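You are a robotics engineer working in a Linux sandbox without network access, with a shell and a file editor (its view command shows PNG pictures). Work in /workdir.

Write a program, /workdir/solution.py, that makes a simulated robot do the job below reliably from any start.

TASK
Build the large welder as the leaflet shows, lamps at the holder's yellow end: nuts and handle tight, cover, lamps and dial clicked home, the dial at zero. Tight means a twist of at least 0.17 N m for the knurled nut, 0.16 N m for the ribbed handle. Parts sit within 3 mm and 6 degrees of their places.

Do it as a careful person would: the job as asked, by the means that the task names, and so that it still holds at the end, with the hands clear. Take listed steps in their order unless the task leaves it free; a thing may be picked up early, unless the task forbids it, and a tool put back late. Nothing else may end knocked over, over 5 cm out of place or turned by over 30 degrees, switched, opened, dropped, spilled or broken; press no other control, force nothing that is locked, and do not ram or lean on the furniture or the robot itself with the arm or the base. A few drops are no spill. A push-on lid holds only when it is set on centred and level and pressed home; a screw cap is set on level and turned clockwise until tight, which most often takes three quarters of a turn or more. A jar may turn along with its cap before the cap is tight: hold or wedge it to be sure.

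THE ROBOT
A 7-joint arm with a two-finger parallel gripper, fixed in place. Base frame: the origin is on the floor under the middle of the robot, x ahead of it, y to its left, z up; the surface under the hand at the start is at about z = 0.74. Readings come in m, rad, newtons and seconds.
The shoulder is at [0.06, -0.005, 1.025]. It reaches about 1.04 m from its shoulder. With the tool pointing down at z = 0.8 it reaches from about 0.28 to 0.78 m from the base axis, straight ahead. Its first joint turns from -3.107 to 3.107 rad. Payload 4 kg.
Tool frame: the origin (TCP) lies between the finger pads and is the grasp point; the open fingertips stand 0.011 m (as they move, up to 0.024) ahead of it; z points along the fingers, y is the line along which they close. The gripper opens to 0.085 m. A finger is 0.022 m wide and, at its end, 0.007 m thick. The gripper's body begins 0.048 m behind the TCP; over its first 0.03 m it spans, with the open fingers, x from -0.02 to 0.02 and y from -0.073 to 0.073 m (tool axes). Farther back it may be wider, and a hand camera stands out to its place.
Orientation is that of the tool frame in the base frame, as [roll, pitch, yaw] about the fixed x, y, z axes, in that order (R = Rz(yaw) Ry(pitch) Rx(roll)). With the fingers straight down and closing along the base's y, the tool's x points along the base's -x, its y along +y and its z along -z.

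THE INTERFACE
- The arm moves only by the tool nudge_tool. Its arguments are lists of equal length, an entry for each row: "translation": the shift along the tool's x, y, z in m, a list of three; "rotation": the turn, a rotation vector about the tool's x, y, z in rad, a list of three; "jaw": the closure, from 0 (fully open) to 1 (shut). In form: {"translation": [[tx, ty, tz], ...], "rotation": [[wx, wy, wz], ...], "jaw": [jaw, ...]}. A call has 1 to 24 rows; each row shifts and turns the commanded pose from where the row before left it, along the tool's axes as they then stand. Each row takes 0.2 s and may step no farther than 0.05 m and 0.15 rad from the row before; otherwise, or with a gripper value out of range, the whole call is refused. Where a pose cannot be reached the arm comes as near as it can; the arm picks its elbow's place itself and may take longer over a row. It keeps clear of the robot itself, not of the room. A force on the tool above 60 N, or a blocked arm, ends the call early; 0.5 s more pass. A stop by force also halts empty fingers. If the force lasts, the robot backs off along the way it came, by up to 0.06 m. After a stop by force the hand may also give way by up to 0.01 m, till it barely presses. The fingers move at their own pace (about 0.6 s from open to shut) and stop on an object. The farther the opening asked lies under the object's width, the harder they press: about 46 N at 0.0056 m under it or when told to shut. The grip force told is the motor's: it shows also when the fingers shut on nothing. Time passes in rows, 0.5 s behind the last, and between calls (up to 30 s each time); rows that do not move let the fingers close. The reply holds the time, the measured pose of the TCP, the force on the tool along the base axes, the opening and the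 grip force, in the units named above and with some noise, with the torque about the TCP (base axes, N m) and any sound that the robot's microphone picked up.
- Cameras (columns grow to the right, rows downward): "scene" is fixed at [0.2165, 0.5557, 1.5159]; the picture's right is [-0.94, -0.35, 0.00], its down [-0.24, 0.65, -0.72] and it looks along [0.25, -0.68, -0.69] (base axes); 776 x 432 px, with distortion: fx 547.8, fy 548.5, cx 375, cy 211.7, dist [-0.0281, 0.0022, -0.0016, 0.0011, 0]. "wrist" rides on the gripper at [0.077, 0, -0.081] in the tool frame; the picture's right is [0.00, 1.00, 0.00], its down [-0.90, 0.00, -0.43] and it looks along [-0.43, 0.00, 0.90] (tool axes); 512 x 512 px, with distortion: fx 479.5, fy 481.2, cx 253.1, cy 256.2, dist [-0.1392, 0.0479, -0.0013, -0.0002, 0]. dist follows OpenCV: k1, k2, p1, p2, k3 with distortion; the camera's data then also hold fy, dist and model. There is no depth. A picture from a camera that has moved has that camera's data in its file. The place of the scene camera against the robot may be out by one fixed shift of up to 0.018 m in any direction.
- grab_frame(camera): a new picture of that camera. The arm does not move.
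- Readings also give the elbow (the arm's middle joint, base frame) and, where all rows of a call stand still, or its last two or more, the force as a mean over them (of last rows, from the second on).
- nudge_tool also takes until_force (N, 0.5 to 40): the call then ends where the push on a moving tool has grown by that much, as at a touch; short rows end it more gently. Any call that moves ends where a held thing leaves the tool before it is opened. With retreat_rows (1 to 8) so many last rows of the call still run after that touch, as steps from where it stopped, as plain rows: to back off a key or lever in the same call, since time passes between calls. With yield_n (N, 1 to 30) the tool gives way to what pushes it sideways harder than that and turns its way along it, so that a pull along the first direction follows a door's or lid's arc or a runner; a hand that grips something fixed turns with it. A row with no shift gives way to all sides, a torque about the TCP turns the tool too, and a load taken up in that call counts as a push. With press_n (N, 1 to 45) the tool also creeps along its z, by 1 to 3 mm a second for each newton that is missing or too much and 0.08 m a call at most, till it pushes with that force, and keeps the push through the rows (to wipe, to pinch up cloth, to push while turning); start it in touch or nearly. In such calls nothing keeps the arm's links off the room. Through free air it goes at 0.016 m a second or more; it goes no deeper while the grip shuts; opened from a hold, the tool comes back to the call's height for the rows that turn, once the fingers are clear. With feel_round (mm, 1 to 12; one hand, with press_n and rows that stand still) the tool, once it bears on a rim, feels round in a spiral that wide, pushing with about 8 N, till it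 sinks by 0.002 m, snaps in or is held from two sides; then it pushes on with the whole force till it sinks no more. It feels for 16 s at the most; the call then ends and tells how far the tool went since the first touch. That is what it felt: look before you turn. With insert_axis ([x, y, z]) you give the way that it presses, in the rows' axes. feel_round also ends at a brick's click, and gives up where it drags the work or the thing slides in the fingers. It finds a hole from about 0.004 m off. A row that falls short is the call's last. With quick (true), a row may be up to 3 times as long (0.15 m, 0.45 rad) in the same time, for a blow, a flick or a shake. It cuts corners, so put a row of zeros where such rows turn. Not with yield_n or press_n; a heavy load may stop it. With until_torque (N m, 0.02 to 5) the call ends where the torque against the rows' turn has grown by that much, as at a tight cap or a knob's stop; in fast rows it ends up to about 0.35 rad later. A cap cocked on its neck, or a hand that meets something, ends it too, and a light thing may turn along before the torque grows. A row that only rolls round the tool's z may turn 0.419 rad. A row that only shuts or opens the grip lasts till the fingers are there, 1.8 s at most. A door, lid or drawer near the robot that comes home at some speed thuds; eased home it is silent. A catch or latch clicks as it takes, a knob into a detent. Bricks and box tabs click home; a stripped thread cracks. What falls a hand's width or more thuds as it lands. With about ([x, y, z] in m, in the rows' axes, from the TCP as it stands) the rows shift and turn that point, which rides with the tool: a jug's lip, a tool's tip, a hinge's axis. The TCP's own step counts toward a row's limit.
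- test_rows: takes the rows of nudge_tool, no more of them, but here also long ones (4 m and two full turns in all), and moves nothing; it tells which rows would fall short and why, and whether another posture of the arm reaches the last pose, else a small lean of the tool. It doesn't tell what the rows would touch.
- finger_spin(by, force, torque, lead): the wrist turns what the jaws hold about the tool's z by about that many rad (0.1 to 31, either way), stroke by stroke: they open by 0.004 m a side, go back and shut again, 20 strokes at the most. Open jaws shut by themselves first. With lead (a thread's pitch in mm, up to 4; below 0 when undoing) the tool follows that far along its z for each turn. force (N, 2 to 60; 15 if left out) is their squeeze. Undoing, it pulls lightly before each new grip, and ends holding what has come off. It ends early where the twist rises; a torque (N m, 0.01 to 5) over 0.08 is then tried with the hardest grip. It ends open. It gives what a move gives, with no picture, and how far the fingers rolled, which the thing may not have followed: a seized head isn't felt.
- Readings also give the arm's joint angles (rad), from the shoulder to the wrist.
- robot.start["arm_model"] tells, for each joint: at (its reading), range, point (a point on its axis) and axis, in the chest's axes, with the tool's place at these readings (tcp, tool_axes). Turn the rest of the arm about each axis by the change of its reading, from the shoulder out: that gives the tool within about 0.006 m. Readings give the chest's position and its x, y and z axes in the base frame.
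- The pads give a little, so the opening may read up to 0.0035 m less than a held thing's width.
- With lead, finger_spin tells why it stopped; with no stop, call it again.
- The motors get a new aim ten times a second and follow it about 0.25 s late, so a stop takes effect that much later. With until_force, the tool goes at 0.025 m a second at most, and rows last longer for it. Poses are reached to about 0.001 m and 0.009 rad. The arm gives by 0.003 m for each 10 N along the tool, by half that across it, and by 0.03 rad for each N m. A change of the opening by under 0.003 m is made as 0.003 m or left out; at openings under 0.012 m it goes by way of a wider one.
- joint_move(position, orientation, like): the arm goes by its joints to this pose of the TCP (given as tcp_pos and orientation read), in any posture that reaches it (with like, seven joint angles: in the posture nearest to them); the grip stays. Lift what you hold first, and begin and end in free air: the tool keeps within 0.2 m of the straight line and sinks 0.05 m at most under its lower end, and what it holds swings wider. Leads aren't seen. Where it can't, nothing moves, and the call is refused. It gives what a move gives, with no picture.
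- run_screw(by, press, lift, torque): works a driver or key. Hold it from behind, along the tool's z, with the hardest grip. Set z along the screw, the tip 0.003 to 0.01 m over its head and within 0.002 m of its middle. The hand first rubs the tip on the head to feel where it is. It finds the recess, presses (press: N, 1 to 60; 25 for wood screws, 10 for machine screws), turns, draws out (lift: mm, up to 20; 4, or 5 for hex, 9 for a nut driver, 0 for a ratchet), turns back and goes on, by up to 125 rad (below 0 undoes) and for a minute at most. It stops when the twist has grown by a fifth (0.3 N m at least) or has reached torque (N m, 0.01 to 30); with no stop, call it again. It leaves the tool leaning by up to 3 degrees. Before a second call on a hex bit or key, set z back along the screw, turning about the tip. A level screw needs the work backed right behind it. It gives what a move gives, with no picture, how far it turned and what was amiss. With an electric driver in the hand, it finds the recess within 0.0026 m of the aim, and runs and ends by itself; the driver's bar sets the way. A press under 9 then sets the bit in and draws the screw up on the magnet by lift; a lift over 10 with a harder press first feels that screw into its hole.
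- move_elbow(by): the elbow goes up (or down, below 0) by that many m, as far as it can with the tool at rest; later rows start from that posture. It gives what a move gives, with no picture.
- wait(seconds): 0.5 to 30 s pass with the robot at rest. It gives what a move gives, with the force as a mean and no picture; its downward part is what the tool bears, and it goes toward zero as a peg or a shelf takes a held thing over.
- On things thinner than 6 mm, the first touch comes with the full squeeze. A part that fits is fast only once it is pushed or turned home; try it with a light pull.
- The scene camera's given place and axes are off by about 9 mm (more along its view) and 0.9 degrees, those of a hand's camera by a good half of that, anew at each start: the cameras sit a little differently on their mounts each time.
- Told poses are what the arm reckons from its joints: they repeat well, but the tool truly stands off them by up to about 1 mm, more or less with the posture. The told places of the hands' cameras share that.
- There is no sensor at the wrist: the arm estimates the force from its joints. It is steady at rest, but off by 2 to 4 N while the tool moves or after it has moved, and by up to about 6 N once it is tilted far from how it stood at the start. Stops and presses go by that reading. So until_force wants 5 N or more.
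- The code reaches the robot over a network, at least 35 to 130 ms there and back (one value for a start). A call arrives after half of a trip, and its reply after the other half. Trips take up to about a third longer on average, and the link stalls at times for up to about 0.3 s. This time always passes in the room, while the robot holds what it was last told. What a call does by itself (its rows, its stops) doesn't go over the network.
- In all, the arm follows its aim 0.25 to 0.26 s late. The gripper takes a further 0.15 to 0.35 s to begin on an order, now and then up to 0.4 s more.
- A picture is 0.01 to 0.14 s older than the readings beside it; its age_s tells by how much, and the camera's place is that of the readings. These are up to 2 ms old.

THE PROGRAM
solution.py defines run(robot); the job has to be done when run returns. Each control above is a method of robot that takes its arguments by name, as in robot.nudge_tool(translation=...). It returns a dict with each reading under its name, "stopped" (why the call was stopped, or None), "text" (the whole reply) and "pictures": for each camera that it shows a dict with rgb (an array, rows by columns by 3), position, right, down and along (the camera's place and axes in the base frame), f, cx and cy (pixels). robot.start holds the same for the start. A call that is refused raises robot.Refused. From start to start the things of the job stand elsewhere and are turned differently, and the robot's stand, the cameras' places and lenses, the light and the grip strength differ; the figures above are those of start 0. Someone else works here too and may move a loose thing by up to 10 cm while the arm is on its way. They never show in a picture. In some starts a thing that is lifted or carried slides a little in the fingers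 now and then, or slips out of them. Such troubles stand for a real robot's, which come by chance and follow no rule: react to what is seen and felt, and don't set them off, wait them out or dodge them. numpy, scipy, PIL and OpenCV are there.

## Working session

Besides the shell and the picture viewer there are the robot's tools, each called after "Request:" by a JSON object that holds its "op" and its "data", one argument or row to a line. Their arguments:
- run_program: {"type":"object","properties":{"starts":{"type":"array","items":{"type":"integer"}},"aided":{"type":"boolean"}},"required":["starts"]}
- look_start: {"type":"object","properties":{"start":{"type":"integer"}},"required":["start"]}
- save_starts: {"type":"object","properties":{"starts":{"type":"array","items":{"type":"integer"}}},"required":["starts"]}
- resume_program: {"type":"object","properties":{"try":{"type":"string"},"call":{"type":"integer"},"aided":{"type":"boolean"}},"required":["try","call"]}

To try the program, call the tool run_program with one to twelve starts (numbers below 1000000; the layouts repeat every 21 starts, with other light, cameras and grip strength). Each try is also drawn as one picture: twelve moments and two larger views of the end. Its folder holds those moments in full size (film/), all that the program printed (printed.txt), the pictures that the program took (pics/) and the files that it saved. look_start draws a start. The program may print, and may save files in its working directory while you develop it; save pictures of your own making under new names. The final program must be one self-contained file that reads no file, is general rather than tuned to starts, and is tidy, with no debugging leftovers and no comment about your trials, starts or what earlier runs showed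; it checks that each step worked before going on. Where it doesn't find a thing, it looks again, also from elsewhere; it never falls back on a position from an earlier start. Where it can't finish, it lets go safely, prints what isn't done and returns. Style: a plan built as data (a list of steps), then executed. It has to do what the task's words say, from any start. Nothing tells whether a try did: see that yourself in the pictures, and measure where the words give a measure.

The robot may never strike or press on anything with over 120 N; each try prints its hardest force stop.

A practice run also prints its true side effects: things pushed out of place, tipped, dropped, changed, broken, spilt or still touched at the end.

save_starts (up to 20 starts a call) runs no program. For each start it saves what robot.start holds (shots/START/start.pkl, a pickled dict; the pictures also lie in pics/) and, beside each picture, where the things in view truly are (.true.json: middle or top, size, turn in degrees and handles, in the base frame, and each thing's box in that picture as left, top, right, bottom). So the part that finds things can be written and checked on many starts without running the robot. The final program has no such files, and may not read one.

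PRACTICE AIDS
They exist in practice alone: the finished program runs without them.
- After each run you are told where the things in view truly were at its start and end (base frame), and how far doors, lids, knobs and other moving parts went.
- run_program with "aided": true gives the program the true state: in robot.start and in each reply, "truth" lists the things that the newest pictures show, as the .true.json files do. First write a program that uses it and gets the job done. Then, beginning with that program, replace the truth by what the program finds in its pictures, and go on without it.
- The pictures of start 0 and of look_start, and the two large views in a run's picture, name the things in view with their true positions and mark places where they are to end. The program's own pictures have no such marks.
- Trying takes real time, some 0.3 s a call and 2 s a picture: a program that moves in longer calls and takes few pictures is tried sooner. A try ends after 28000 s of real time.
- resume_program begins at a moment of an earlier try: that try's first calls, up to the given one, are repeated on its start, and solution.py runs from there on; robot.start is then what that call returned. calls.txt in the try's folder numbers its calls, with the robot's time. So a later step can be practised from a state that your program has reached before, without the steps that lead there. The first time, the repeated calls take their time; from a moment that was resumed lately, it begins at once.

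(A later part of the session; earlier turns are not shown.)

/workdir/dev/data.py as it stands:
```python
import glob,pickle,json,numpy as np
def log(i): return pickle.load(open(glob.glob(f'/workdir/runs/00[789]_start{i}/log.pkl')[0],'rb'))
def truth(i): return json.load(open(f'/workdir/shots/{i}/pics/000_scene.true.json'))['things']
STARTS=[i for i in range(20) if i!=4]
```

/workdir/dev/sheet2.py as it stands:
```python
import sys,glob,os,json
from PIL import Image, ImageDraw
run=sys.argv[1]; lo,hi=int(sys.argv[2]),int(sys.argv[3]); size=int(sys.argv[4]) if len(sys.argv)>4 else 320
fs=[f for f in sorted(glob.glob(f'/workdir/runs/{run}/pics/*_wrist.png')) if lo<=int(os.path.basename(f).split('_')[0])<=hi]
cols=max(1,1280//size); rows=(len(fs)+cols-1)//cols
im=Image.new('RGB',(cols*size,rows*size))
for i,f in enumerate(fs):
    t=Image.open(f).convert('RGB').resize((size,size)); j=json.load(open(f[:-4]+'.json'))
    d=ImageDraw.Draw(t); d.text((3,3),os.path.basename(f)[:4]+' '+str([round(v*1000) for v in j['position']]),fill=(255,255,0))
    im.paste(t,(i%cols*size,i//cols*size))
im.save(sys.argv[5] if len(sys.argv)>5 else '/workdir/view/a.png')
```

Request:
{"op": "run_program", "data": {
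  "starts": [2100,2104,2120,2101,2107,2109,2112,2116,2117,2118],
  "aided": false
}}

```text
start 2100: the program ran to its end; ended at 1715 s after 846 calls; force stops 0; side effects: none; picture: runs/028_start2100/film.png
truly, at the start (base frame, m): large heating plate middle [0.661, 0.096, 0.805], turned -91.0 degrees; cartridge heater middle [0.793, 0.116, 0.772], turned 81.0 degrees; cartridge heater middle [0.514, 0.049, 0.772], turned -26.0 degrees; temperature probe middle [0.663, 0.188, 0.764], turned 51.0 degrees; ceramic spacer middle [0.476, 0.096, 0.752], turned 14.0 degrees; short spacer middle [0.522, 0.139, 0.747], turned 10.0 degrees; ceramic spacer middle [0.635, 0.261, 0.752], turned 41.0 degrees; short spacer middle [0.504, -0.002, 0.747], turned -7.0 degrees; heat shield middle [0.58, 0.118, 0.747], turned -97.0 degrees; mounting flange middle [0.44, -0.151, 0.747], turned 150.0 degrees; long-spindle thermostat middle [0.528, -0.046, 0.759], turned 88.0 degrees; finned cooler middle [0.681, -0.11, 0.748], turned -125.0 degrees; knurled nut middle [0.379, -0.398, 0.746], turned 5.0 degrees; knurled nut middle [0.605, -0.497, 0.746], turned -157.0 degrees; large welder cover middle [0.635, -0.304, 0.76], turned -60.0 degrees; red panel lamp middle [0.762, 0.023, 0.748], turned -90.0 degrees
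truly, at the end (base frame, m): large heating plate middle [0.6, -0.091, 0.813], turned -90.0 degrees; ceramic spacer middle [0.6, -0.148, 0.83], turned -60.0 degrees; heat shield middle [0.599, -0.092, 0.836], turned -90.0 degrees; mounting flange middle [0.6, -0.092, 0.865], turned -90.0 degrees; large welder cover middle [0.6, -0.092, 0.886], turned -90.0 degrees; red panel lamp middle [0.614, -0.033, 0.896], turned 38.0 degrees; white panel lamp middle [0.586, -0.033, 0.896], turned -39.0 degrees; heat dial middle [0.6, -0.065, 0.902], turned -91.0 degrees; ribbed handle middle [0.517, -0.731, 0.757], turned 86.0 degrees
Trying again: the cooler slipped out of the fingers.
Trying again: the handle slipped out of the fingers.
Trying again: no handle is to be seen.
Trying again: no handle is to be seen.
Trying again: no handle is to be seen.
Stopped: no handle is to be seen. Not done: handle.

start 2104: the program ran to its end; ended at 1667 s after 713 calls; force stops 0; side effects: none; picture: runs/028_start2104/film.png
truly, at the start (base frame, m): large heating plate middle [0.563, 0.02, 0.805], turned -85.0 degrees; cartridge heater middle [0.726, 0.125, 0.772], turned -83.0 degrees; cartridge heater middle [0.58, -0.18, 0.778], turned 136.0 degrees; temperature probe middle [0.457, 0.057, 0.764], turned 99.0 degrees; ceramic spacer middle [0.574, -0.104, 0.752], turned 40.0 degrees; short spacer middle [0.658, -0.216, 0.747], turned -16.0 degrees; ceramic spacer middle [0.396, -0.062, 0.752], turned 81.0 degrees; short spacer middle [0.495, -0.024, 0.747], turned 61.0 degrees; heat shield middle [0.385, -0.208, 0.747], turned -25.0 degrees; mounting flange middle [0.379, -0.38, 0.747], turned -64.0 degrees; long-spindle thermostat middle [0.672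, -0.321, 0.759], turned -118.0 degrees; finned cooler middle [0.498, -0.511, 0.748], turned -165.0 degrees; knurled nut middle [0.584, -0.581, 0.746], turned -152.0 degrees; knurled nut middle [0.519, -0.453, 0.746], turned 10.0 degrees; large welder cover middle [0.635, -0.438, 0.76], turned -88.0 degrees; red panel lamp middle [0.705, -0.165, 0.748], turned 117.0 degrees
truly, at the end (base frame, m): large heating plate middle [0.55, -0.24, 0.813], turned -89.0 degrees; ceramic spacer middle [0.55, -0.184, 0.83], turned 37.0 degrees; heat shield middle [0.551, -0.24, 0.836], turned -89.0 degrees; mounting flange middle [0.55, -0.239, 0.865], turned -90.0 degrees; large welder cover middle [0.55, -0.239, 0.886], turned -90.0 degrees; red panel lamp middle [0.564, -0.18, 0.896], turned 10.0 degrees; white panel lamp middle [0.536, -0.18, 0.896], turned -64.0 degrees; heat dial middle [0.55, -0.212, 0.902], turned -88.0 degrees; ribbed handle middle [0.55, -0.263, 0.941], turned -119.0 degrees
Trying again: the dial isn't in its place.

start 2120: the program ran to its end; ended at 1686 s after 697 calls; force stops 0; side effects: none; picture: runs/028_start2120/film.png
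truly, at the start (base frame, m): large heating plate middle [0.612, 0.008, 0.805], turned -79.0 degrees; cartridge heater middle [0.63, -0.191, 0.772], turned -30.0 degrees; cartridge heater middle [0.644, -0.273, 0.772], turned 136.0 degrees; temperature probe middle [0.481, -0.278, 0.764], turned -166.0 degrees; ceramic spacer middle [0.371, 0.029, 0.752], turned -51.0 degrees; short spacer middle [0.775, 0.05, 0.747], turned 176.0 degrees; ceramic spacer middle [0.458, 0.066, 0.752], turned -7.0 degrees; short spacer middle [0.757, 0.191, 0.747], turned -172.0 degrees; heat shield middle [0.399, -0.054, 0.747], turned -18.0 degrees; mounting flange middle [0.432, -0.448, 0.747], turned -65.0 degrees; long-spindle thermostat middle [0.43, -0.273, 0.759], turned 83.0 degrees; finned cooler middle [0.672, -0.592, 0.748], turned -116.0 degrees; knurled nut middle [0.311, -0.554, 0.746], turned 119.0 degrees; knurled nut middle [0.563, -0.642, 0.746], turned 54.0 degrees; large welder cover middle [0.592, -0.46, 0.76], turned -118.0 degrees; red panel lamp middle [0.642, -0.106, 0.748], turned -93.0 degrees
truly, at the end (base frame, m): large heating plate middle [0.55, -0.24, 0.813], turned -90.0 degrees; heat shield middle [0.55, -0.239, 0.836], turned -89.0 degrees; mounting flange middle [0.55, -0.24, 0.865], turned -90.0 degrees; large welder cover middle [0.55, -0.24, 0.886], turned -90.0 degrees; red panel lamp middle [0.564, -0.181, 0.896], turned 41.0 degrees; white panel lamp middle [0.536, -0.181, 0.896], turned 64.0 degrees; heat dial middle [0.55, -0.213, 0.902], turned -90.0 degrees; ribbed handle middle [0.55, -0.264, 0.941], turned 52.0 degrees

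start 2101: the program ran to its end; ended at 1730 s after 762 calls; force stops 0; side effects: none; picture: runs/028_start2101/film.png
truly, at the start (base frame, m): large heating plate middle [0.51, 0.014, 0.805], turned -66.0 degrees; cartridge heater middle [0.461, -0.174, 0.772], turned -113.0 degrees; cartridge heater middle [0.643, -0.261, 0.772], turned 126.0 degrees; temperature probe middle [0.52, -0.247, 0.77], turned -161.0 degrees; ceramic spacer middle [0.622, 0.088, 0.752], turned 98.0 degrees; short spacer middle [0.787, 0.138, 0.747], turned 163.0 degrees; ceramic spacer middle [0.612, 0.041, 0.752], turned 12.0 degrees; short spacer middle [0.64, -0.198, 0.747], turned -46.0 degrees; heat shield middle [0.4, -0.269, 0.747], turned 165.0 degrees; mounting flange middle [0.471, -0.454, 0.747], turned -75.0 degrees; long-spindle thermostat middle [0.712, -0.23, 0.759], turned -27.0 degrees; finned cooler middle [0.65, -0.569, 0.748], turned -10.0 degrees; knurled nut middle [0.478, -0.589, 0.746], turned 72.0 degrees; knurled nut middle [0.486, -0.668, 0.746], turned 59.0 degrees; large welder cover middle [0.623, -0.419, 0.76], turned -106.0 degrees; red panel lamp middle [0.643, -0.192, 0.762], turned -177.0 degrees
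truly, at the end (base frame, m): large heating plate middle [0.55, -0.241, 0.813], turned -89.0 degrees; ceramic spacer middle [0.549, -0.185, 0.83], turned -48.0 degrees; heat shield middle [0.55, -0.242, 0.836], turned 91.0 degrees; mounting flange middle [0.549, -0.241, 0.865], turned -89.0 degrees; large welder cover middle [0.549, -0.241, 0.886], turned -89.0 degrees; red panel lamp middle [0.562, -0.182, 0.896], turned 43.0 degrees; white panel lamp middle [0.534, -0.182, 0.896], turned -105.0 degrees; heat dial middle [0.549, -0.214, 0.902], turned -89.0 degrees; ribbed handle middle [0.55, -0.265, 0.941], turned -140.0 degrees
Trying again: the knurled nut slipped out of the fingers.
Trying again: the knurled nut slipped out of the fingers.

start 2107: the program ran to its end; ended at 1968 s after 842 calls; force stops 0; side effects: none; picture: runs/028_start2107/film.png
truly, at the start (base frame, m): large heating plate middle [0.536, -0.008, 0.805], turned -79.0 degrees; cartridge heater middle [0.483, 0.028, 0.772], turned -5.0 degrees; cartridge heater middle [0.485, -0.088, 0.772], turned 160.0 degrees; temperature probe middle [0.447, 0.075, 0.764], turned 10.0 degrees; ceramic spacer middle [0.625, -0.221, 0.752], turned 146.0 degrees; short spacer middle [0.593, 0.068, 0.747], turned -91.0 degrees; ceramic spacer middle [0.743, 0.021, 0.752], turned -11.0 degrees; short spacer middle [0.74, -0.185, 0.747], turned 69.0 degrees; heat shield middle [0.421, 0.185, 0.747], turned 8.0 degrees; mounting flange middle [0.368, -0.433, 0.747], turned 95.0 degrees; long-spindle thermostat middle [0.724, -0.414, 0.759], turned 42.0 degrees; finned cooler middle [0.489, -0.631, 0.748], turned -153.0 degrees; knurled nut middle [0.37, -0.625, 0.746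], turned -22.0 degrees; knurled nut middle [0.557, -0.607, 0.746], turned 111.0 degrees; large welder cover middle [0.561, -0.46, 0.76], turned -120.0 degrees; red panel lamp middle [0.635, -0.114, 0.748], turned -22.0 degrees
truly, at the end (base frame, m): large heating plate middle [0.55, -0.239, 0.813], turned -89.0 degrees; heat shield middle [0.55, -0.239, 0.836], turned -89.0 degrees; mounting flange middle [0.55, -0.239, 0.865], turned -90.0 degrees; large welder cover middle [0.55, -0.239, 0.886], turned -90.0 degrees; red panel lamp middle [0.564, -0.18, 0.896], turned 28.0 degrees; white panel lamp middle [0.536, -0.18, 0.896], turned 40.0 degrees; heat dial middle [0.55, -0.212, 0.902], turned -90.0 degrees; ribbed handle middle [0.55, -0.263, 0.941], turned 101.0 degrees
Trying again: the mounting flange slipped out of the fingers.
Trying again: the mounting flange slipped out of the fingers.
Trying again: the cover slipped out of the fingers.
Trying again: the cover has moved.

start 2109: the program ran to its end; ended at 1760 s after 726 calls; force stops 0; side effects: none; picture: runs/028_start2109/film.png
truly, at the start (base frame, m): large heating plate middle [0.624, 0.115, 0.805], turned -104.0 degrees; cartridge heater middle [0.527, 0.118, 0.772], turned -44.0 degrees; cartridge heater middle [0.782, 0.119, 0.772], turned 21.0 degrees; temperature probe middle [0.523, 0.163, 0.764], turned 47.0 degrees; ceramic spacer middle [0.765, 0.018, 0.752], turned -63.0 degrees; short spacer middle [0.658, -0.003, 0.747], turned -19.0 degrees; ceramic spacer middle [0.479, 0.052, 0.752], turned -106.0 degrees; short spacer middle [0.775, -0.024, 0.747], turned -78.0 degrees; heat shield middle [0.475, -0.159, 0.747], turned -137.0 degrees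; mounting flange middle [0.741, -0.246, 0.747], turned -96.0 degrees; long-spindle thermostat middle [0.671, -0.12, 0.759], turned 106.0 degrees; finned cooler middle [0.657, -0.202, 0.748], turned -95.0 degrees; knurled nut middle [0.524, -0.54, 0.746], turned -137.0 degrees; knurled nut middle [0.68, -0.375, 0.746], turned -10.0 degrees; large welder cover middle [0.611, -0.365, 0.76], turned -84.0 degrees; red panel lamp middle [0.686, 0.036, 0.748], turned 89.0 degrees
truly, at the end (base frame, m): large heating plate middle [0.6, -0.14, 0.813], turned 90.0 degrees; ceramic spacer middle [0.6, -0.084, 0.83], turned -166.0 degrees; heat shield middle [0.6, -0.14, 0.836], turned 90.0 degrees; mounting flange middle [0.6, -0.14, 0.865], turned -90.0 degrees; large welder cover middle [0.6, -0.14, 0.886], turned -90.0 degrees; red panel lamp middle [0.614, -0.081, 0.896], turned 44.0 degrees; white panel lamp middle [0.586, -0.081, 0.896], turned -79.0 degrees; heat dial middle [0.6, -0.113, 0.902], turned -91.0 degrees; ribbed handle middle [0.601, -0.164, 0.941], turned 109.0 degrees

start 2112: the program ran to its end; ended at 1747 s after 733 calls; force stops 0; side effects: none; picture: runs/028_start2112/film.png
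truly, at the start (base frame, m): large heating plate middle [0.611, -0.035, 0.805], turned -76.0 degrees; cartridge heater middle [0.733, 0.113, 0.772], turned 78.0 degrees; cartridge heater middle [0.583, 0.086, 0.772], turned -150.0 degrees; temperature probe middle [0.686, -0.207, 0.764], turned -7.0 degrees; ceramic spacer middle [0.534, -0.024, 0.752], turned -31.0 degrees; short spacer middle [0.768, 0.007, 0.747], turned -147.0 degrees; ceramic spacer middle [0.779, -0.086, 0.752], turned 176.0 degrees; short spacer middle [0.532, -0.147, 0.747], turned -180.0 degrees; heat shield middle [0.473, 0.13, 0.747], turned -126.0 degrees; mounting flange middle [0.423, -0.176, 0.747], turned -44.0 degrees; long-spindle thermostat middle [0.718, -0.276, 0.759], turned 101.0 degrees; finned cooler middle [0.396, -0.499, 0.748], turned 59.0 degrees; knurled nut middle [0.493, -0.614, 0.746], turned 175.0 degrees; knurled nut middle [0.449, -0.574, 0.746], turned -62.0 degrees; large welder cover middle [0.611, -0.455, 0.76], turned -52.0 degrees; red panel lamp middle [0.689, -0.061, 0.748], turned 166.0 degrees
truly, at the end (base frame, m): large heating plate middle [0.6, -0.239, 0.813], turned -90.0 degrees; ceramic spacer middle [0.6, -0.295, 0.83], turned 133.0 degrees; heat shield middle [0.6, -0.24, 0.836], turned 90.0 degrees; mounting flange middle [0.6, -0.239, 0.865], turned -90.0 degrees; large welder cover middle [0.6, -0.239, 0.886], turned -90.0 degrees; red panel lamp middle [0.615, -0.18, 0.896], turned 104.0 degrees; white panel lamp middle [0.587, -0.18, 0.896], turned 40.0 degrees; heat dial middle [0.6, -0.212, 0.902], turned -91.0 degrees; ribbed handle middle [0.6, -0.263, 0.941], turned -109.0 degrees

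start 2116: the program ran to its end; ended at 1702 s after 720 calls; force stops 0; side effects: none; picture: runs/028_start2116/film.png
truly, at the start (base frame, m): large heating plate middle [0.534, 0.009, 0.805], turned -90.0 degrees; cartridge heater middle [0.705, -0.104, 0.772], turned 163.0 degrees; cartridge heater middle [0.617, -0.203, 0.772], turned 66.0 degrees; temperature probe middle [0.609, -0.259, 0.764], turned -178.0 degrees; ceramic spacer middle [0.539, -0.108, 0.752], turned 89.0 degrees; short spacer middle [0.631, -0.028, 0.747], turned 94.0 degrees; ceramic spacer middle [0.39, -0.156, 0.752], turned -28.0 degrees; short spacer middle [0.612, 0.067, 0.747], turned 10.0 degrees; heat shield middle [0.411, -0.284, 0.747], turned 37.0 degrees; mounting flange middle [0.435, -0.448, 0.747], turned -26.0 degrees; long-spindle thermostat middle [0.69, -0.239, 0.759], turned 75.0 degrees; finned cooler middle [0.683, -0.32, 0.748], turned 82.0 degrees; knurled nut middle [0.374, -0.556, 0.746], turned -87.0 degrees; knurled nut middle [0.671, -0.591, 0.746], turned 126.0 degrees; large welder cover middle [0.592, -0.458, 0.76], turned -72.0 degrees; red panel lamp middle [0.742, -0.063, 0.748], turned -76.0 degrees
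truly, at the end (base frame, m): large heating plate middle [0.55, -0.241, 0.813], turned -89.0 degrees; ceramic spacer middle [0.549, -0.185, 0.83], turned -58.0 degrees; heat shield middle [0.55, -0.241, 0.836], turned -90.0 degrees; mounting flange middle [0.551, -0.241, 0.865], turned -89.0 degrees; large welder cover middle [0.551, -0.241, 0.886], turned -89.0 degrees; red panel lamp middle [0.564, -0.182, 0.896], turned -3.0 degrees; white panel lamp middle [0.536, -0.182, 0.896], turned 83.0 degrees; heat dial middle [0.551, -0.214, 0.902], turned -90.0 degrees; ribbed handle middle [0.551, -0.265, 0.941], turned 102.0 degrees

start 2117: the program ran to its end; ended at 830 s after 377 calls; force stops 0; side effects: none; picture: runs/028_start2117/film.png
truly, at the start (base frame, m): large heating plate middle [0.665, -0.002, 0.805], turned -89.0 degrees; cartridge heater middle [0.67, 0.129, 0.772], turned -159.0 degrees; cartridge heater middle [0.817, 0.099, 0.772], turned -44.0 degrees; temperature probe middle [0.472, 0.011, 0.764], turned -73.0 degrees; ceramic spacer middle [0.522, -0.061, 0.752], turned -41.0 degrees; short spacer middle [0.761, -0.15, 0.747], turned -45.0 degrees; ceramic spacer middle [0.573, 0.04, 0.752], turned 131.0 degrees; short spacer middle [0.729, 0.174, 0.747], turned -81.0 degrees; heat shield middle [0.478, -0.232, 0.747], turned -88.0 degrees; mounting flange middle [0.467, -0.476, 0.747], turned -75.0 degrees; long-spindle thermostat middle [0.369, -0.288, 0.759], turned 130.0 degrees; finned cooler middle [0.712, -0.214, 0.748], turned 78.0 degrees; knurled nut middle [0.584, -0.472, 0.746], turned -18.0 degrees; knurled nut middle [0.591, -0.556, 0.746], turned -4.0 degrees; large welder cover middle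 [0.722, -0.343, 0.76], turned -117.0 degrees; red panel lamp middle [0.725, -0.038, 0.766], turned -90.0 degrees
truly, at the end (base frame, m): 
Trying again: the short spacer has moved.
Trying again: the mounting flange slipped out of the fingers.
Trying again: the mounting flange can't be gripped where it is.
Trying again: the mounting flange can't be gripped where it is.
Trying again: the mounting flange can't be gripped where it is.
Stopped: the mounting flange can't be gripped where it is. Not done: flange, first nut, second nut, thermostat, cooler, cover, dial, white lamp, red lamp, handle.

start 2118: the program ran to its end; ended at 1563 s after 666 calls; force stops 0; side effects: none; picture: runs/028_start2118/film.png
truly, at the start (base frame, m): large heating plate middle [0.614, 0.115, 0.805], turned -105.0 degrees; cartridge heater middle [0.713, 0.212, 0.772], turned -97.0 degrees; cartridge heater middle [0.575, -0.058, 0.778], turned 121.0 degrees; temperature probe middle [0.792, -0.12, 0.764], turned -48.0 degrees; ceramic spacer middle [0.879, 0.283, 0.752], turned -113.0 degrees; short spacer middle [0.769, -0.163, 0.747], turned 39.0 degrees; ceramic spacer middle [0.827, 0.158, 0.752], turned 171.0 degrees; short spacer middle [0.791, -0.002, 0.747], turned -12.0 degrees; heat shield middle [0.475, -0.002, 0.747], turned 175.0 degrees; mounting flange middle [0.434, -0.247, 0.747], turned -165.0 degrees; long-spindle thermostat middle [0.496, -0.1, 0.759], turned -174.0 degrees; finned cooler middle [0.734, -0.113, 0.748], turned -158.0 degrees; knurled nut middle [0.522, -0.365, 0.746], turned 123.0 degrees; knurled nut middle [0.587, -0.387, 0.746], turned 14.0 degrees; large welder cover middle [0.666, -0.264, 0.76], turned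 -125.0 degrees; red panel lamp middle [0.681, 0.112, 0.748], turned -49.0 degrees
truly, at the end (base frame, m): large heating plate middle [0.6, -0.14, 0.813], turned 91.0 degrees; ceramic spacer middle [0.599, -0.084, 0.83], turned 173.0 degrees; short spacer middle [0.599, -0.084, 0.851], turned 39.0 degrees; heat shield middle [0.6, -0.139, 0.836], turned 90.0 degrees; mounting flange middle [0.6, -0.141, 0.865], turned -90.0 degrees; large welder cover middle [0.6, -0.141, 0.886], turned -90.0 degrees; red panel lamp middle [0.614, -0.082, 0.896], turned 61.0 degrees; white panel lamp middle [0.586, -0.082, 0.896], turned -55.0 degrees; heat dial middle [0.6, -0.114, 0.902], turned -89.0 degrees; ribbed handle middle [0.6, -0.165, 0.941], turned -97.0 degrees
```

```bash
cd /workdir; for s in 2100 2117; do grep -n wait runs/028_start$s/calls.txt; ls runs/028_start$s/pics | grep wrist.png | cut -d_ -f1 | tail -130 | tr '\n' ' '; echo; done
```

```text
60:60 119.7 s wait
693:693 1554.9 s wait
533 536 538 544 546 548 550 552 556 559 561 576 578 581 583 585 589 592 594 608 611 613 616 618 622 625 631 633 635 639 642 644 659 661 663 665 667 671 674 680 682 685 689 693 695 709 712 714 716 718 722 725 733 735 738 742 748 751 753 755 757 759 761 763 765 767 769 771 773 775 777 779 781 783 785 787 790 792 794 796 798 800 802 804 806 808 810 813 815 817 819 821 823 825 828 830 832 834 836 838 840 842 844 846 848 850 852 854 856 858 860 862 865 867 869 871 873 875 877 879 881 883 885 887 889 891 893 895 898 900 
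282:282 488.8 s wait
019 022 024 026 029 031 033 036 038 040 043 045 048 050 053 055 058 060 063 068 071 074 082 084 087 089 091 096 099 102 109 112 114 117 119 124 127 130 138 140 143 145 147 152 155 157 165 167 170 172 174 178 182 184 192 194 196 198 200 205 208 210 218 220 222 225 227 231 234 236 243 245 247 249 251 255 257 259 261 263 267 271 273 279 281 284 286 288 292 295 297 304 306 308 310 312 316 323 325 328 330 332 334 337 339 341 346 349 356 358 361 363 365 369 372 380 382 384 386 388 392 396 404 406 410 412 415 417 421 423 
```

View /workdir/runs/028_start2117/film.png

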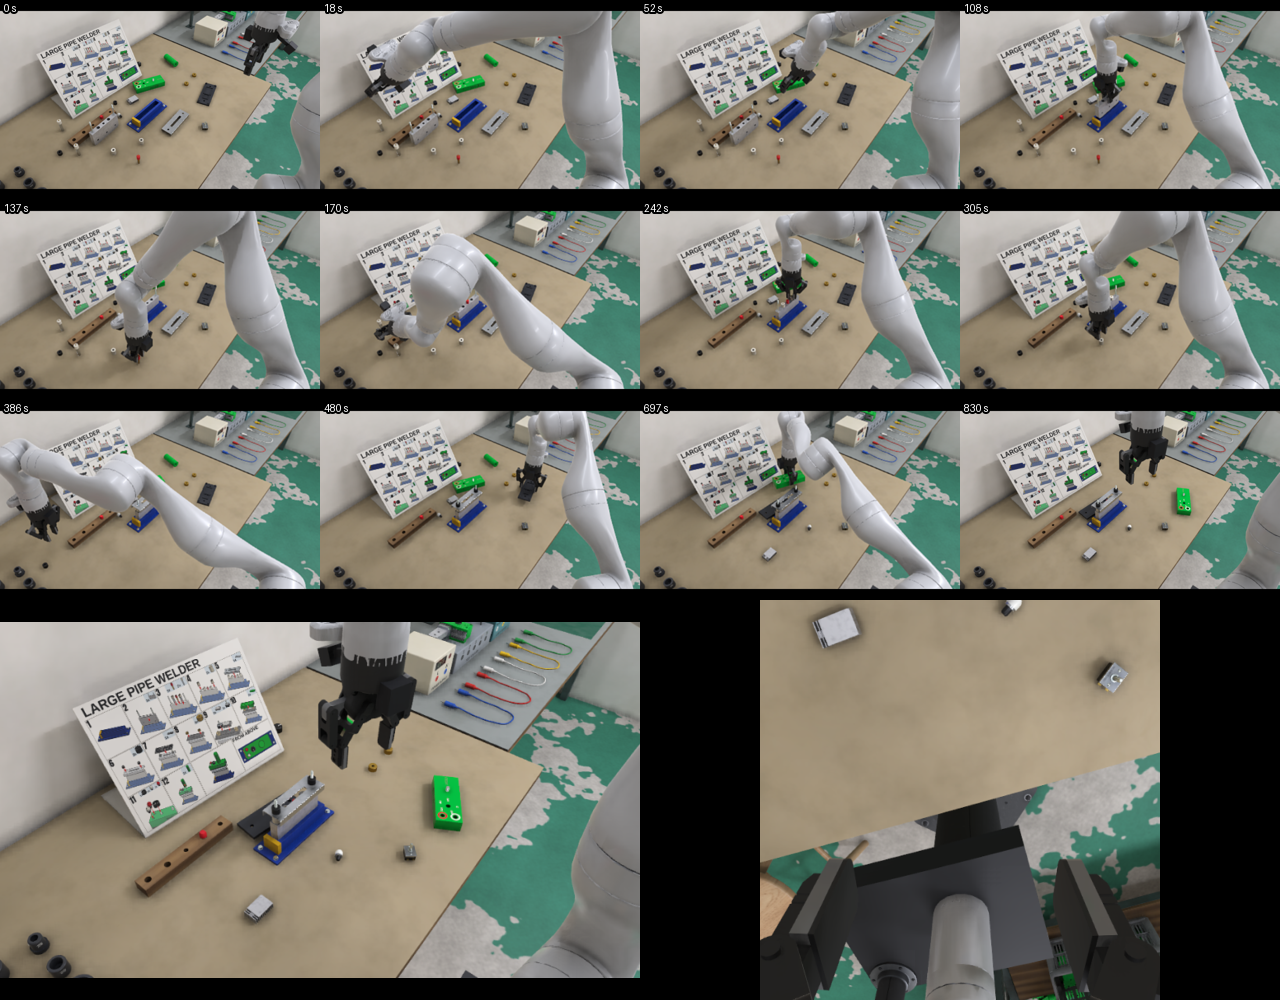

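```bash
cd /workdir; python3 dev/sheet2.py 028_start2100 712 756 256 view/a.png; python3 - <<'E'
import subprocess
from PIL import Image
subprocess.run('python3 dev/sheet2.py 028_start2117 292 312 256 view/b1.png; python3 dev/sheet2.py 028_start2117 404 423 256 view/b2.png',shell=True)
a,b=Image.open('view/b1.png'),Image.open('view/b2.png'); c=Image.new('RGB',(a.width,a.height+b.height)); c.paste(a,(0,0)); c.paste(b,(0,a.height)); c.save('view/b.png')
E
sed -n 664,696p runs/028_start2100/calls.txt | tr '\n' ';' | sed 's/ s nudge_tool/n/g; s/ s grab_frame/G/g'; echo; sed -n 272,284p runs/028_start2117/calls.txt | tr '\n' ';' | sed 's/ s nudge_tool/n/g; s/ s grab_frame/G/g'
```

```text
664 1504.6G;665 1509.0n;666 1509.1G;667 1510.2n;668 1512.4n;669 1513.7n;670 1513.8G;671 1515.5n;672 1518.5n;673 1518.5G;674 1519.7n;675 1521.4n;676 1522.8n;677 1524.7n;678 1527.1n;679 1529.6 s joint_move;680 1532.4n;681 1532.4G;682 1534.7n;683 1534.8G;684 1538.6n;685 1538.7G;686 1539.8n;687 1542.0n;688 1543.8n;689 1543.9G;690 1545.7n;691 1549.7n;692 1552.3n;693 1554.9 s wait;694 1557.6n;695 1557.7G;696 1559.9n;
272 469.5G;273 472.1n;274 472.3G;275 473.6n;276 475.8n;277 478.0n;278 478.2G;279 480.1n;280 483.4n;281 486.1n;282 488.8 s wait;283 491.9n;284 492.0G;
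```

View /workdir/view/a.png

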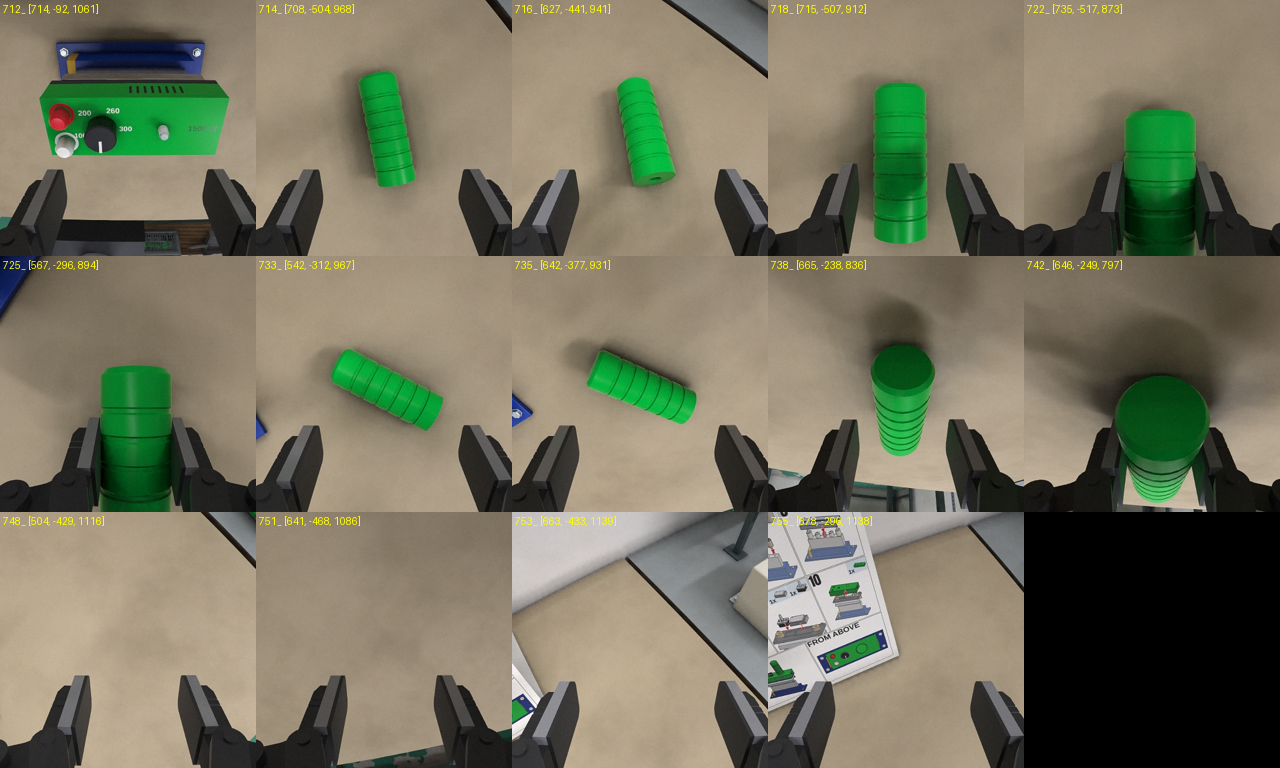

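View /workdir/view/b.png

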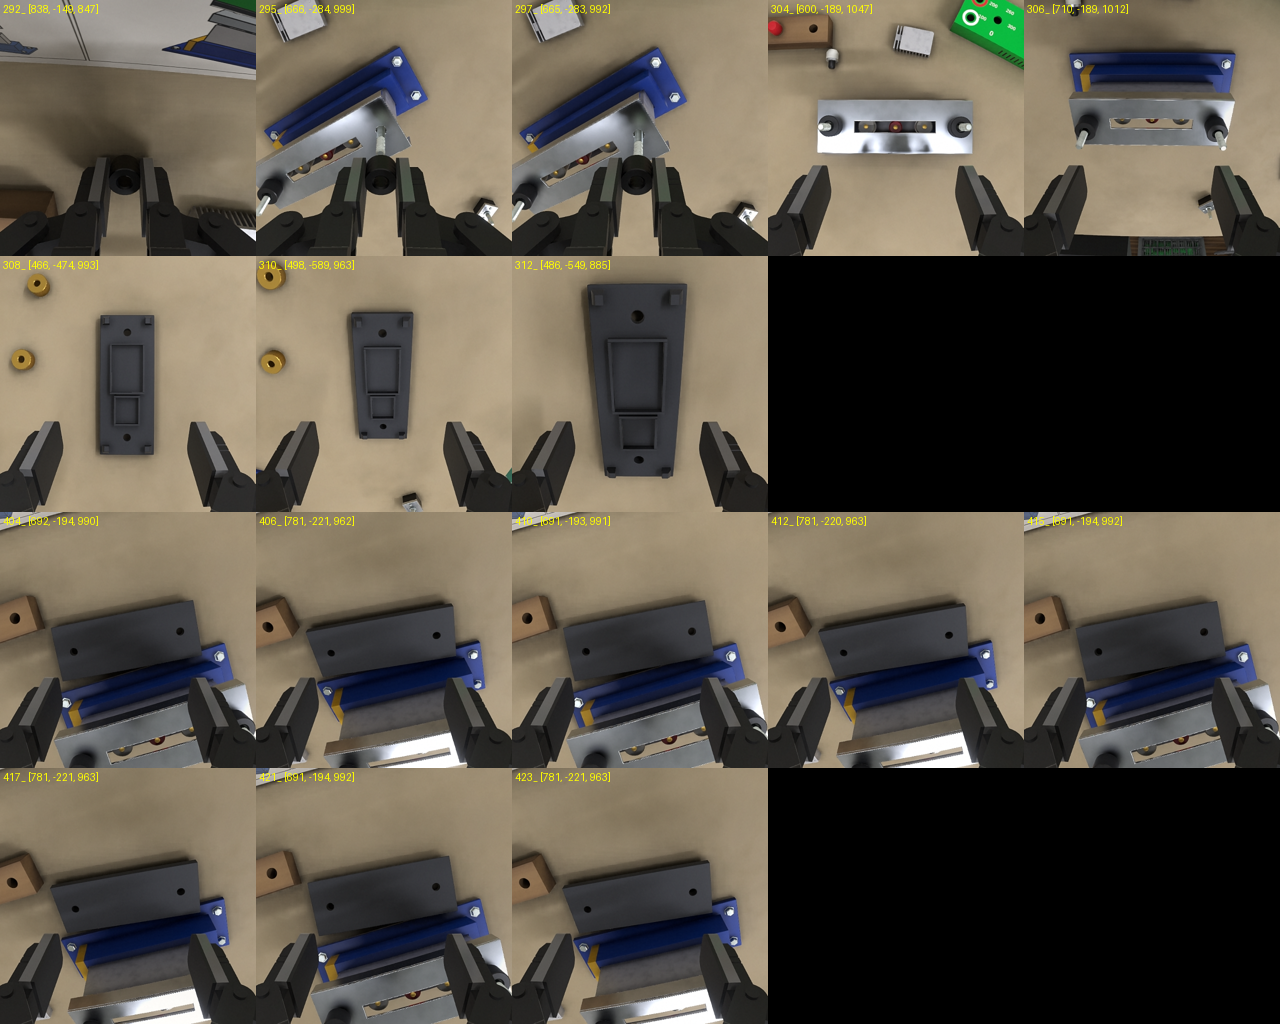

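```bash
cd /workdir; for f in runs/*/log.txt; do grep -n "TROUBLE.*slipped" $f | while IFS=: read n rest; do echo "$(echo $f | cut -d/ -f2) $(echo $rest | awk '{print $2}') | $(sed -n "$((n+1)),$((n+4))p" $f | grep -m2 "seen\|SOUGHT\|stock" | cut -c11-85 | sed 's/  */ /g; s/\[.*//' | tr '\n' '>')"; done; done | cut -c1-200; grep -h "slipped" runs/02[78]*/printed.txt | sort | uniq -c; cat dev/t58.py; sed -n 1,60p dev/off.py
```

```text
013_start3 1175 |  seen cooler (510.9 90.5 747.5) yaw 90.7 lean 0.0 s 0.04 > SOUGHT cooler (511.1 90.4 747.2) yaw 90.2 lean 0.0 s 0.00>
015_start11 167 |  seen ceramic spacer (723.3 -36.7 751.6) yaw 0.0 lean 0.0 s 0.55 > seen cartridge heater (726.2 29.0 772.9) yaw 0.0 lean 0.0 s 0.04 >
021_start59 436 |  seen knurled nut (590.6 -555.7 744.8) yaw 0.0 lean 0.0 s 0.81 > seen knurled nut (583.5 -470.9 745.2) yaw 0.0 lean 0.0 s 0.79 >
022_start24 956 |  seen handle (685.9 -597.3 756.5) yaw 163.9 lean 90.0 s 0.86 > seen thermostat (615.9 -471.5 759.4) yaw 35.4 lean 0.0 s 0.65 >
022_start43 523 |  seen cover (622.8 -419.9 759.2) yaw -105.9 lean 0.0 s 0.82 > seen knurled nut (478.4 -589.9 745.9) yaw 0.0 lean 0.0 s 0.86 >
026_start73 101 |  seen heat shield (468.4 54.9 747.2) yaw 138.0 lean 0.0 s 0.75 > seen red lamp (648.1 3.1 747.6) yaw 78.5 lean 90.0 s 0.60 >
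      1 Trying again: the cooler slipped out of the fingers.
      1 Trying again: the cover slipped out of the fingers.
      3 Trying again: the handle slipped out of the fingers.
      4 Trying again: the heat shield slipped out of the fingers.
      3 Trying again: the knurled nut slipped out of the fingers.
      4 Trying again: the mounting flange slipped out of the fingers.
# Monte Carlo: the step's part has fallen somewhere; planning only
from sim import *
import sim,copy
rng=np.random.default_rng(int(sys.argv[1])); T0=time.time(); limit=float(sys.argv[2])
def world(i,k):
    th=layout(i); r=Rob(); r.pressing=False; job=r.job=Job(r); job.bench.things=th; job.bench.holder=th[0]; job.bench.bounds=[Thing(k,th[0].pose,loose=False) for k in NEXT_DOOR]; job.fitted['holder']=th[0]
    for st in PLAN[:k]:
        p=[t for t in th if t.kind is st.kind and t.loose][0]; p.pose=job.seat(st); p.loose=False; job.fitted[st.name]=p
    return job
while time.time()-T0<limit:
    i=int(rng.integers(20)); k=int(rng.integers(1,19)); st=PLAN[k]
    try: job=world(i,k); p=[t for t in job.bench.things if t.kind is st.kind and t.loose][0]
    except IndexError: continue
    for _ in range(50):
        s=rng.uniform(); c=(p.centre*(1-s)+job.seat(st)[:3,3]*s+rng.normal(0,.07,3))*(1,1,0)
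        R=resting(st.kind,True,job.bench.holder.pose[2,3]); cand=Thing(st.kind,pose(c)@turn(rng.uniform(0,7)*Z)@R[rng.integers(len(R))],.7)
        if clearance([cand],job.bench.others(p),.01)>0.0005: break
    p.pose=cand.pose; d0=desc(p)[:-7]; out.clear(); cur[0]=''; t0=time.time(); job.bench.latest=p
    try: job.carry_out(st); res='ok'
    except Trouble as e: res='FAIL'
    print(res,i,k,d0,'r%.0f'%(100*norm((cand.centre-SHOULDER)[:2])),'gap%.0f'%(1000*gap(cand,job.bench.holder,.099)),'%.0fs'%(time.time()-t0),' '.join(o[1:].split('(')[0] for o in out),flush=True)
import sys,pickle,time,os
def log(*a): print(*a)
def record(*a): pass
def mark(*a): pass
for f in ('p1_geo','p2_see','p3_arm','p4_bench','p5_job'):
    if os.path.exists(f'/workdir/src/{f}.py'): exec(compile(open(f'/workdir/src/{f}.py').read(),f'/workdir/src/{f}.py','exec'))
import data
from data import truth,STARTS
cv2.setNumThreads(1)
np.set_printoptions(precision=2,suppress=True,linewidth=170)
COL=np.array([(120,150,170),(200,60,20),(0,200,255),(0,200,0),(0,0,255),(0,0,0),(255,255,255),(200,150,200),(20,70,130)],np.uint8)
KINDS=(HOLDER,)+sum(GROUPS,())
KIND={k.name:k for k in KINDS+(STAND,)}
def load(i,mount=np.eye(4),names=('survey','calib')):
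    L=data.log(i); b=bench_tone(L[12]['cam']['rgb'])
    d=np.mean([(camera_pose(l['cam'])@inv(CAMERA)-l['T'])[:3,3] for l in L[10:]],0)
    return [View(l['cam'],pose(-d)@camera_pose(l['cam'])@inv(CAMERA),min(l['w'],.085),b,mount) for l in L if l['name'] in names],b
exec(open('/workdir/dev/draw.py').read())
def sheet(ims,n=4,name='a.png'):
    while len(ims)%n: ims=ims+[ims[0]*0]
    cv2.imwrite('/workdir/view/'+name,np.vstack([np.hstack(ims[i:i+n]) for i in range(0,len(ims),n)]))
import glob,json
class Run:
    def __init__(s,name):
        s.d='/workdir/runs/'+name; s.rec=pickle.load(open(s.d+'/rec.pkl','rb'))
        s.files=[f for f in sorted(glob.glob(s.d+'/pics/*_wrist.png'),key=lambda f:int(os.path.basename(f).split('_')[0])) if '/000_' not in f]
        s.at={r['n'][1]:i for i,r in enumerate(s.rec)}
    def view(s,call,mount=None):
        r=s.rec[s.at[call]]; f=s.files[r['n'][0]-1]; p=json.load(open(f[:-3]+'json')); p['rgb']=cv2.imread(f)[:,:,::-1].copy()
        return View(p,r['tool'],r['width'],r['tone'],(r['mount'] if r['things'] else s.rec[-1]['mount']) if mount is None else mount)
    def things(s,call,k=0):
        r=s.rec[min(s.at[call]+k,len(s.rec)-1)]; T=[Thing(KIND[n],P,sc,lo) for n,P,sc,lo in r['things']]
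        if r['load']: n,P,_,_=r['load'][0]; T.append(Thing(KIND[n],s.rec[s.at[call]]['tool']@P))
        return T
    def calls(s,a=0,b=9999): return [c for c in s.at if a<=c<=b]
```

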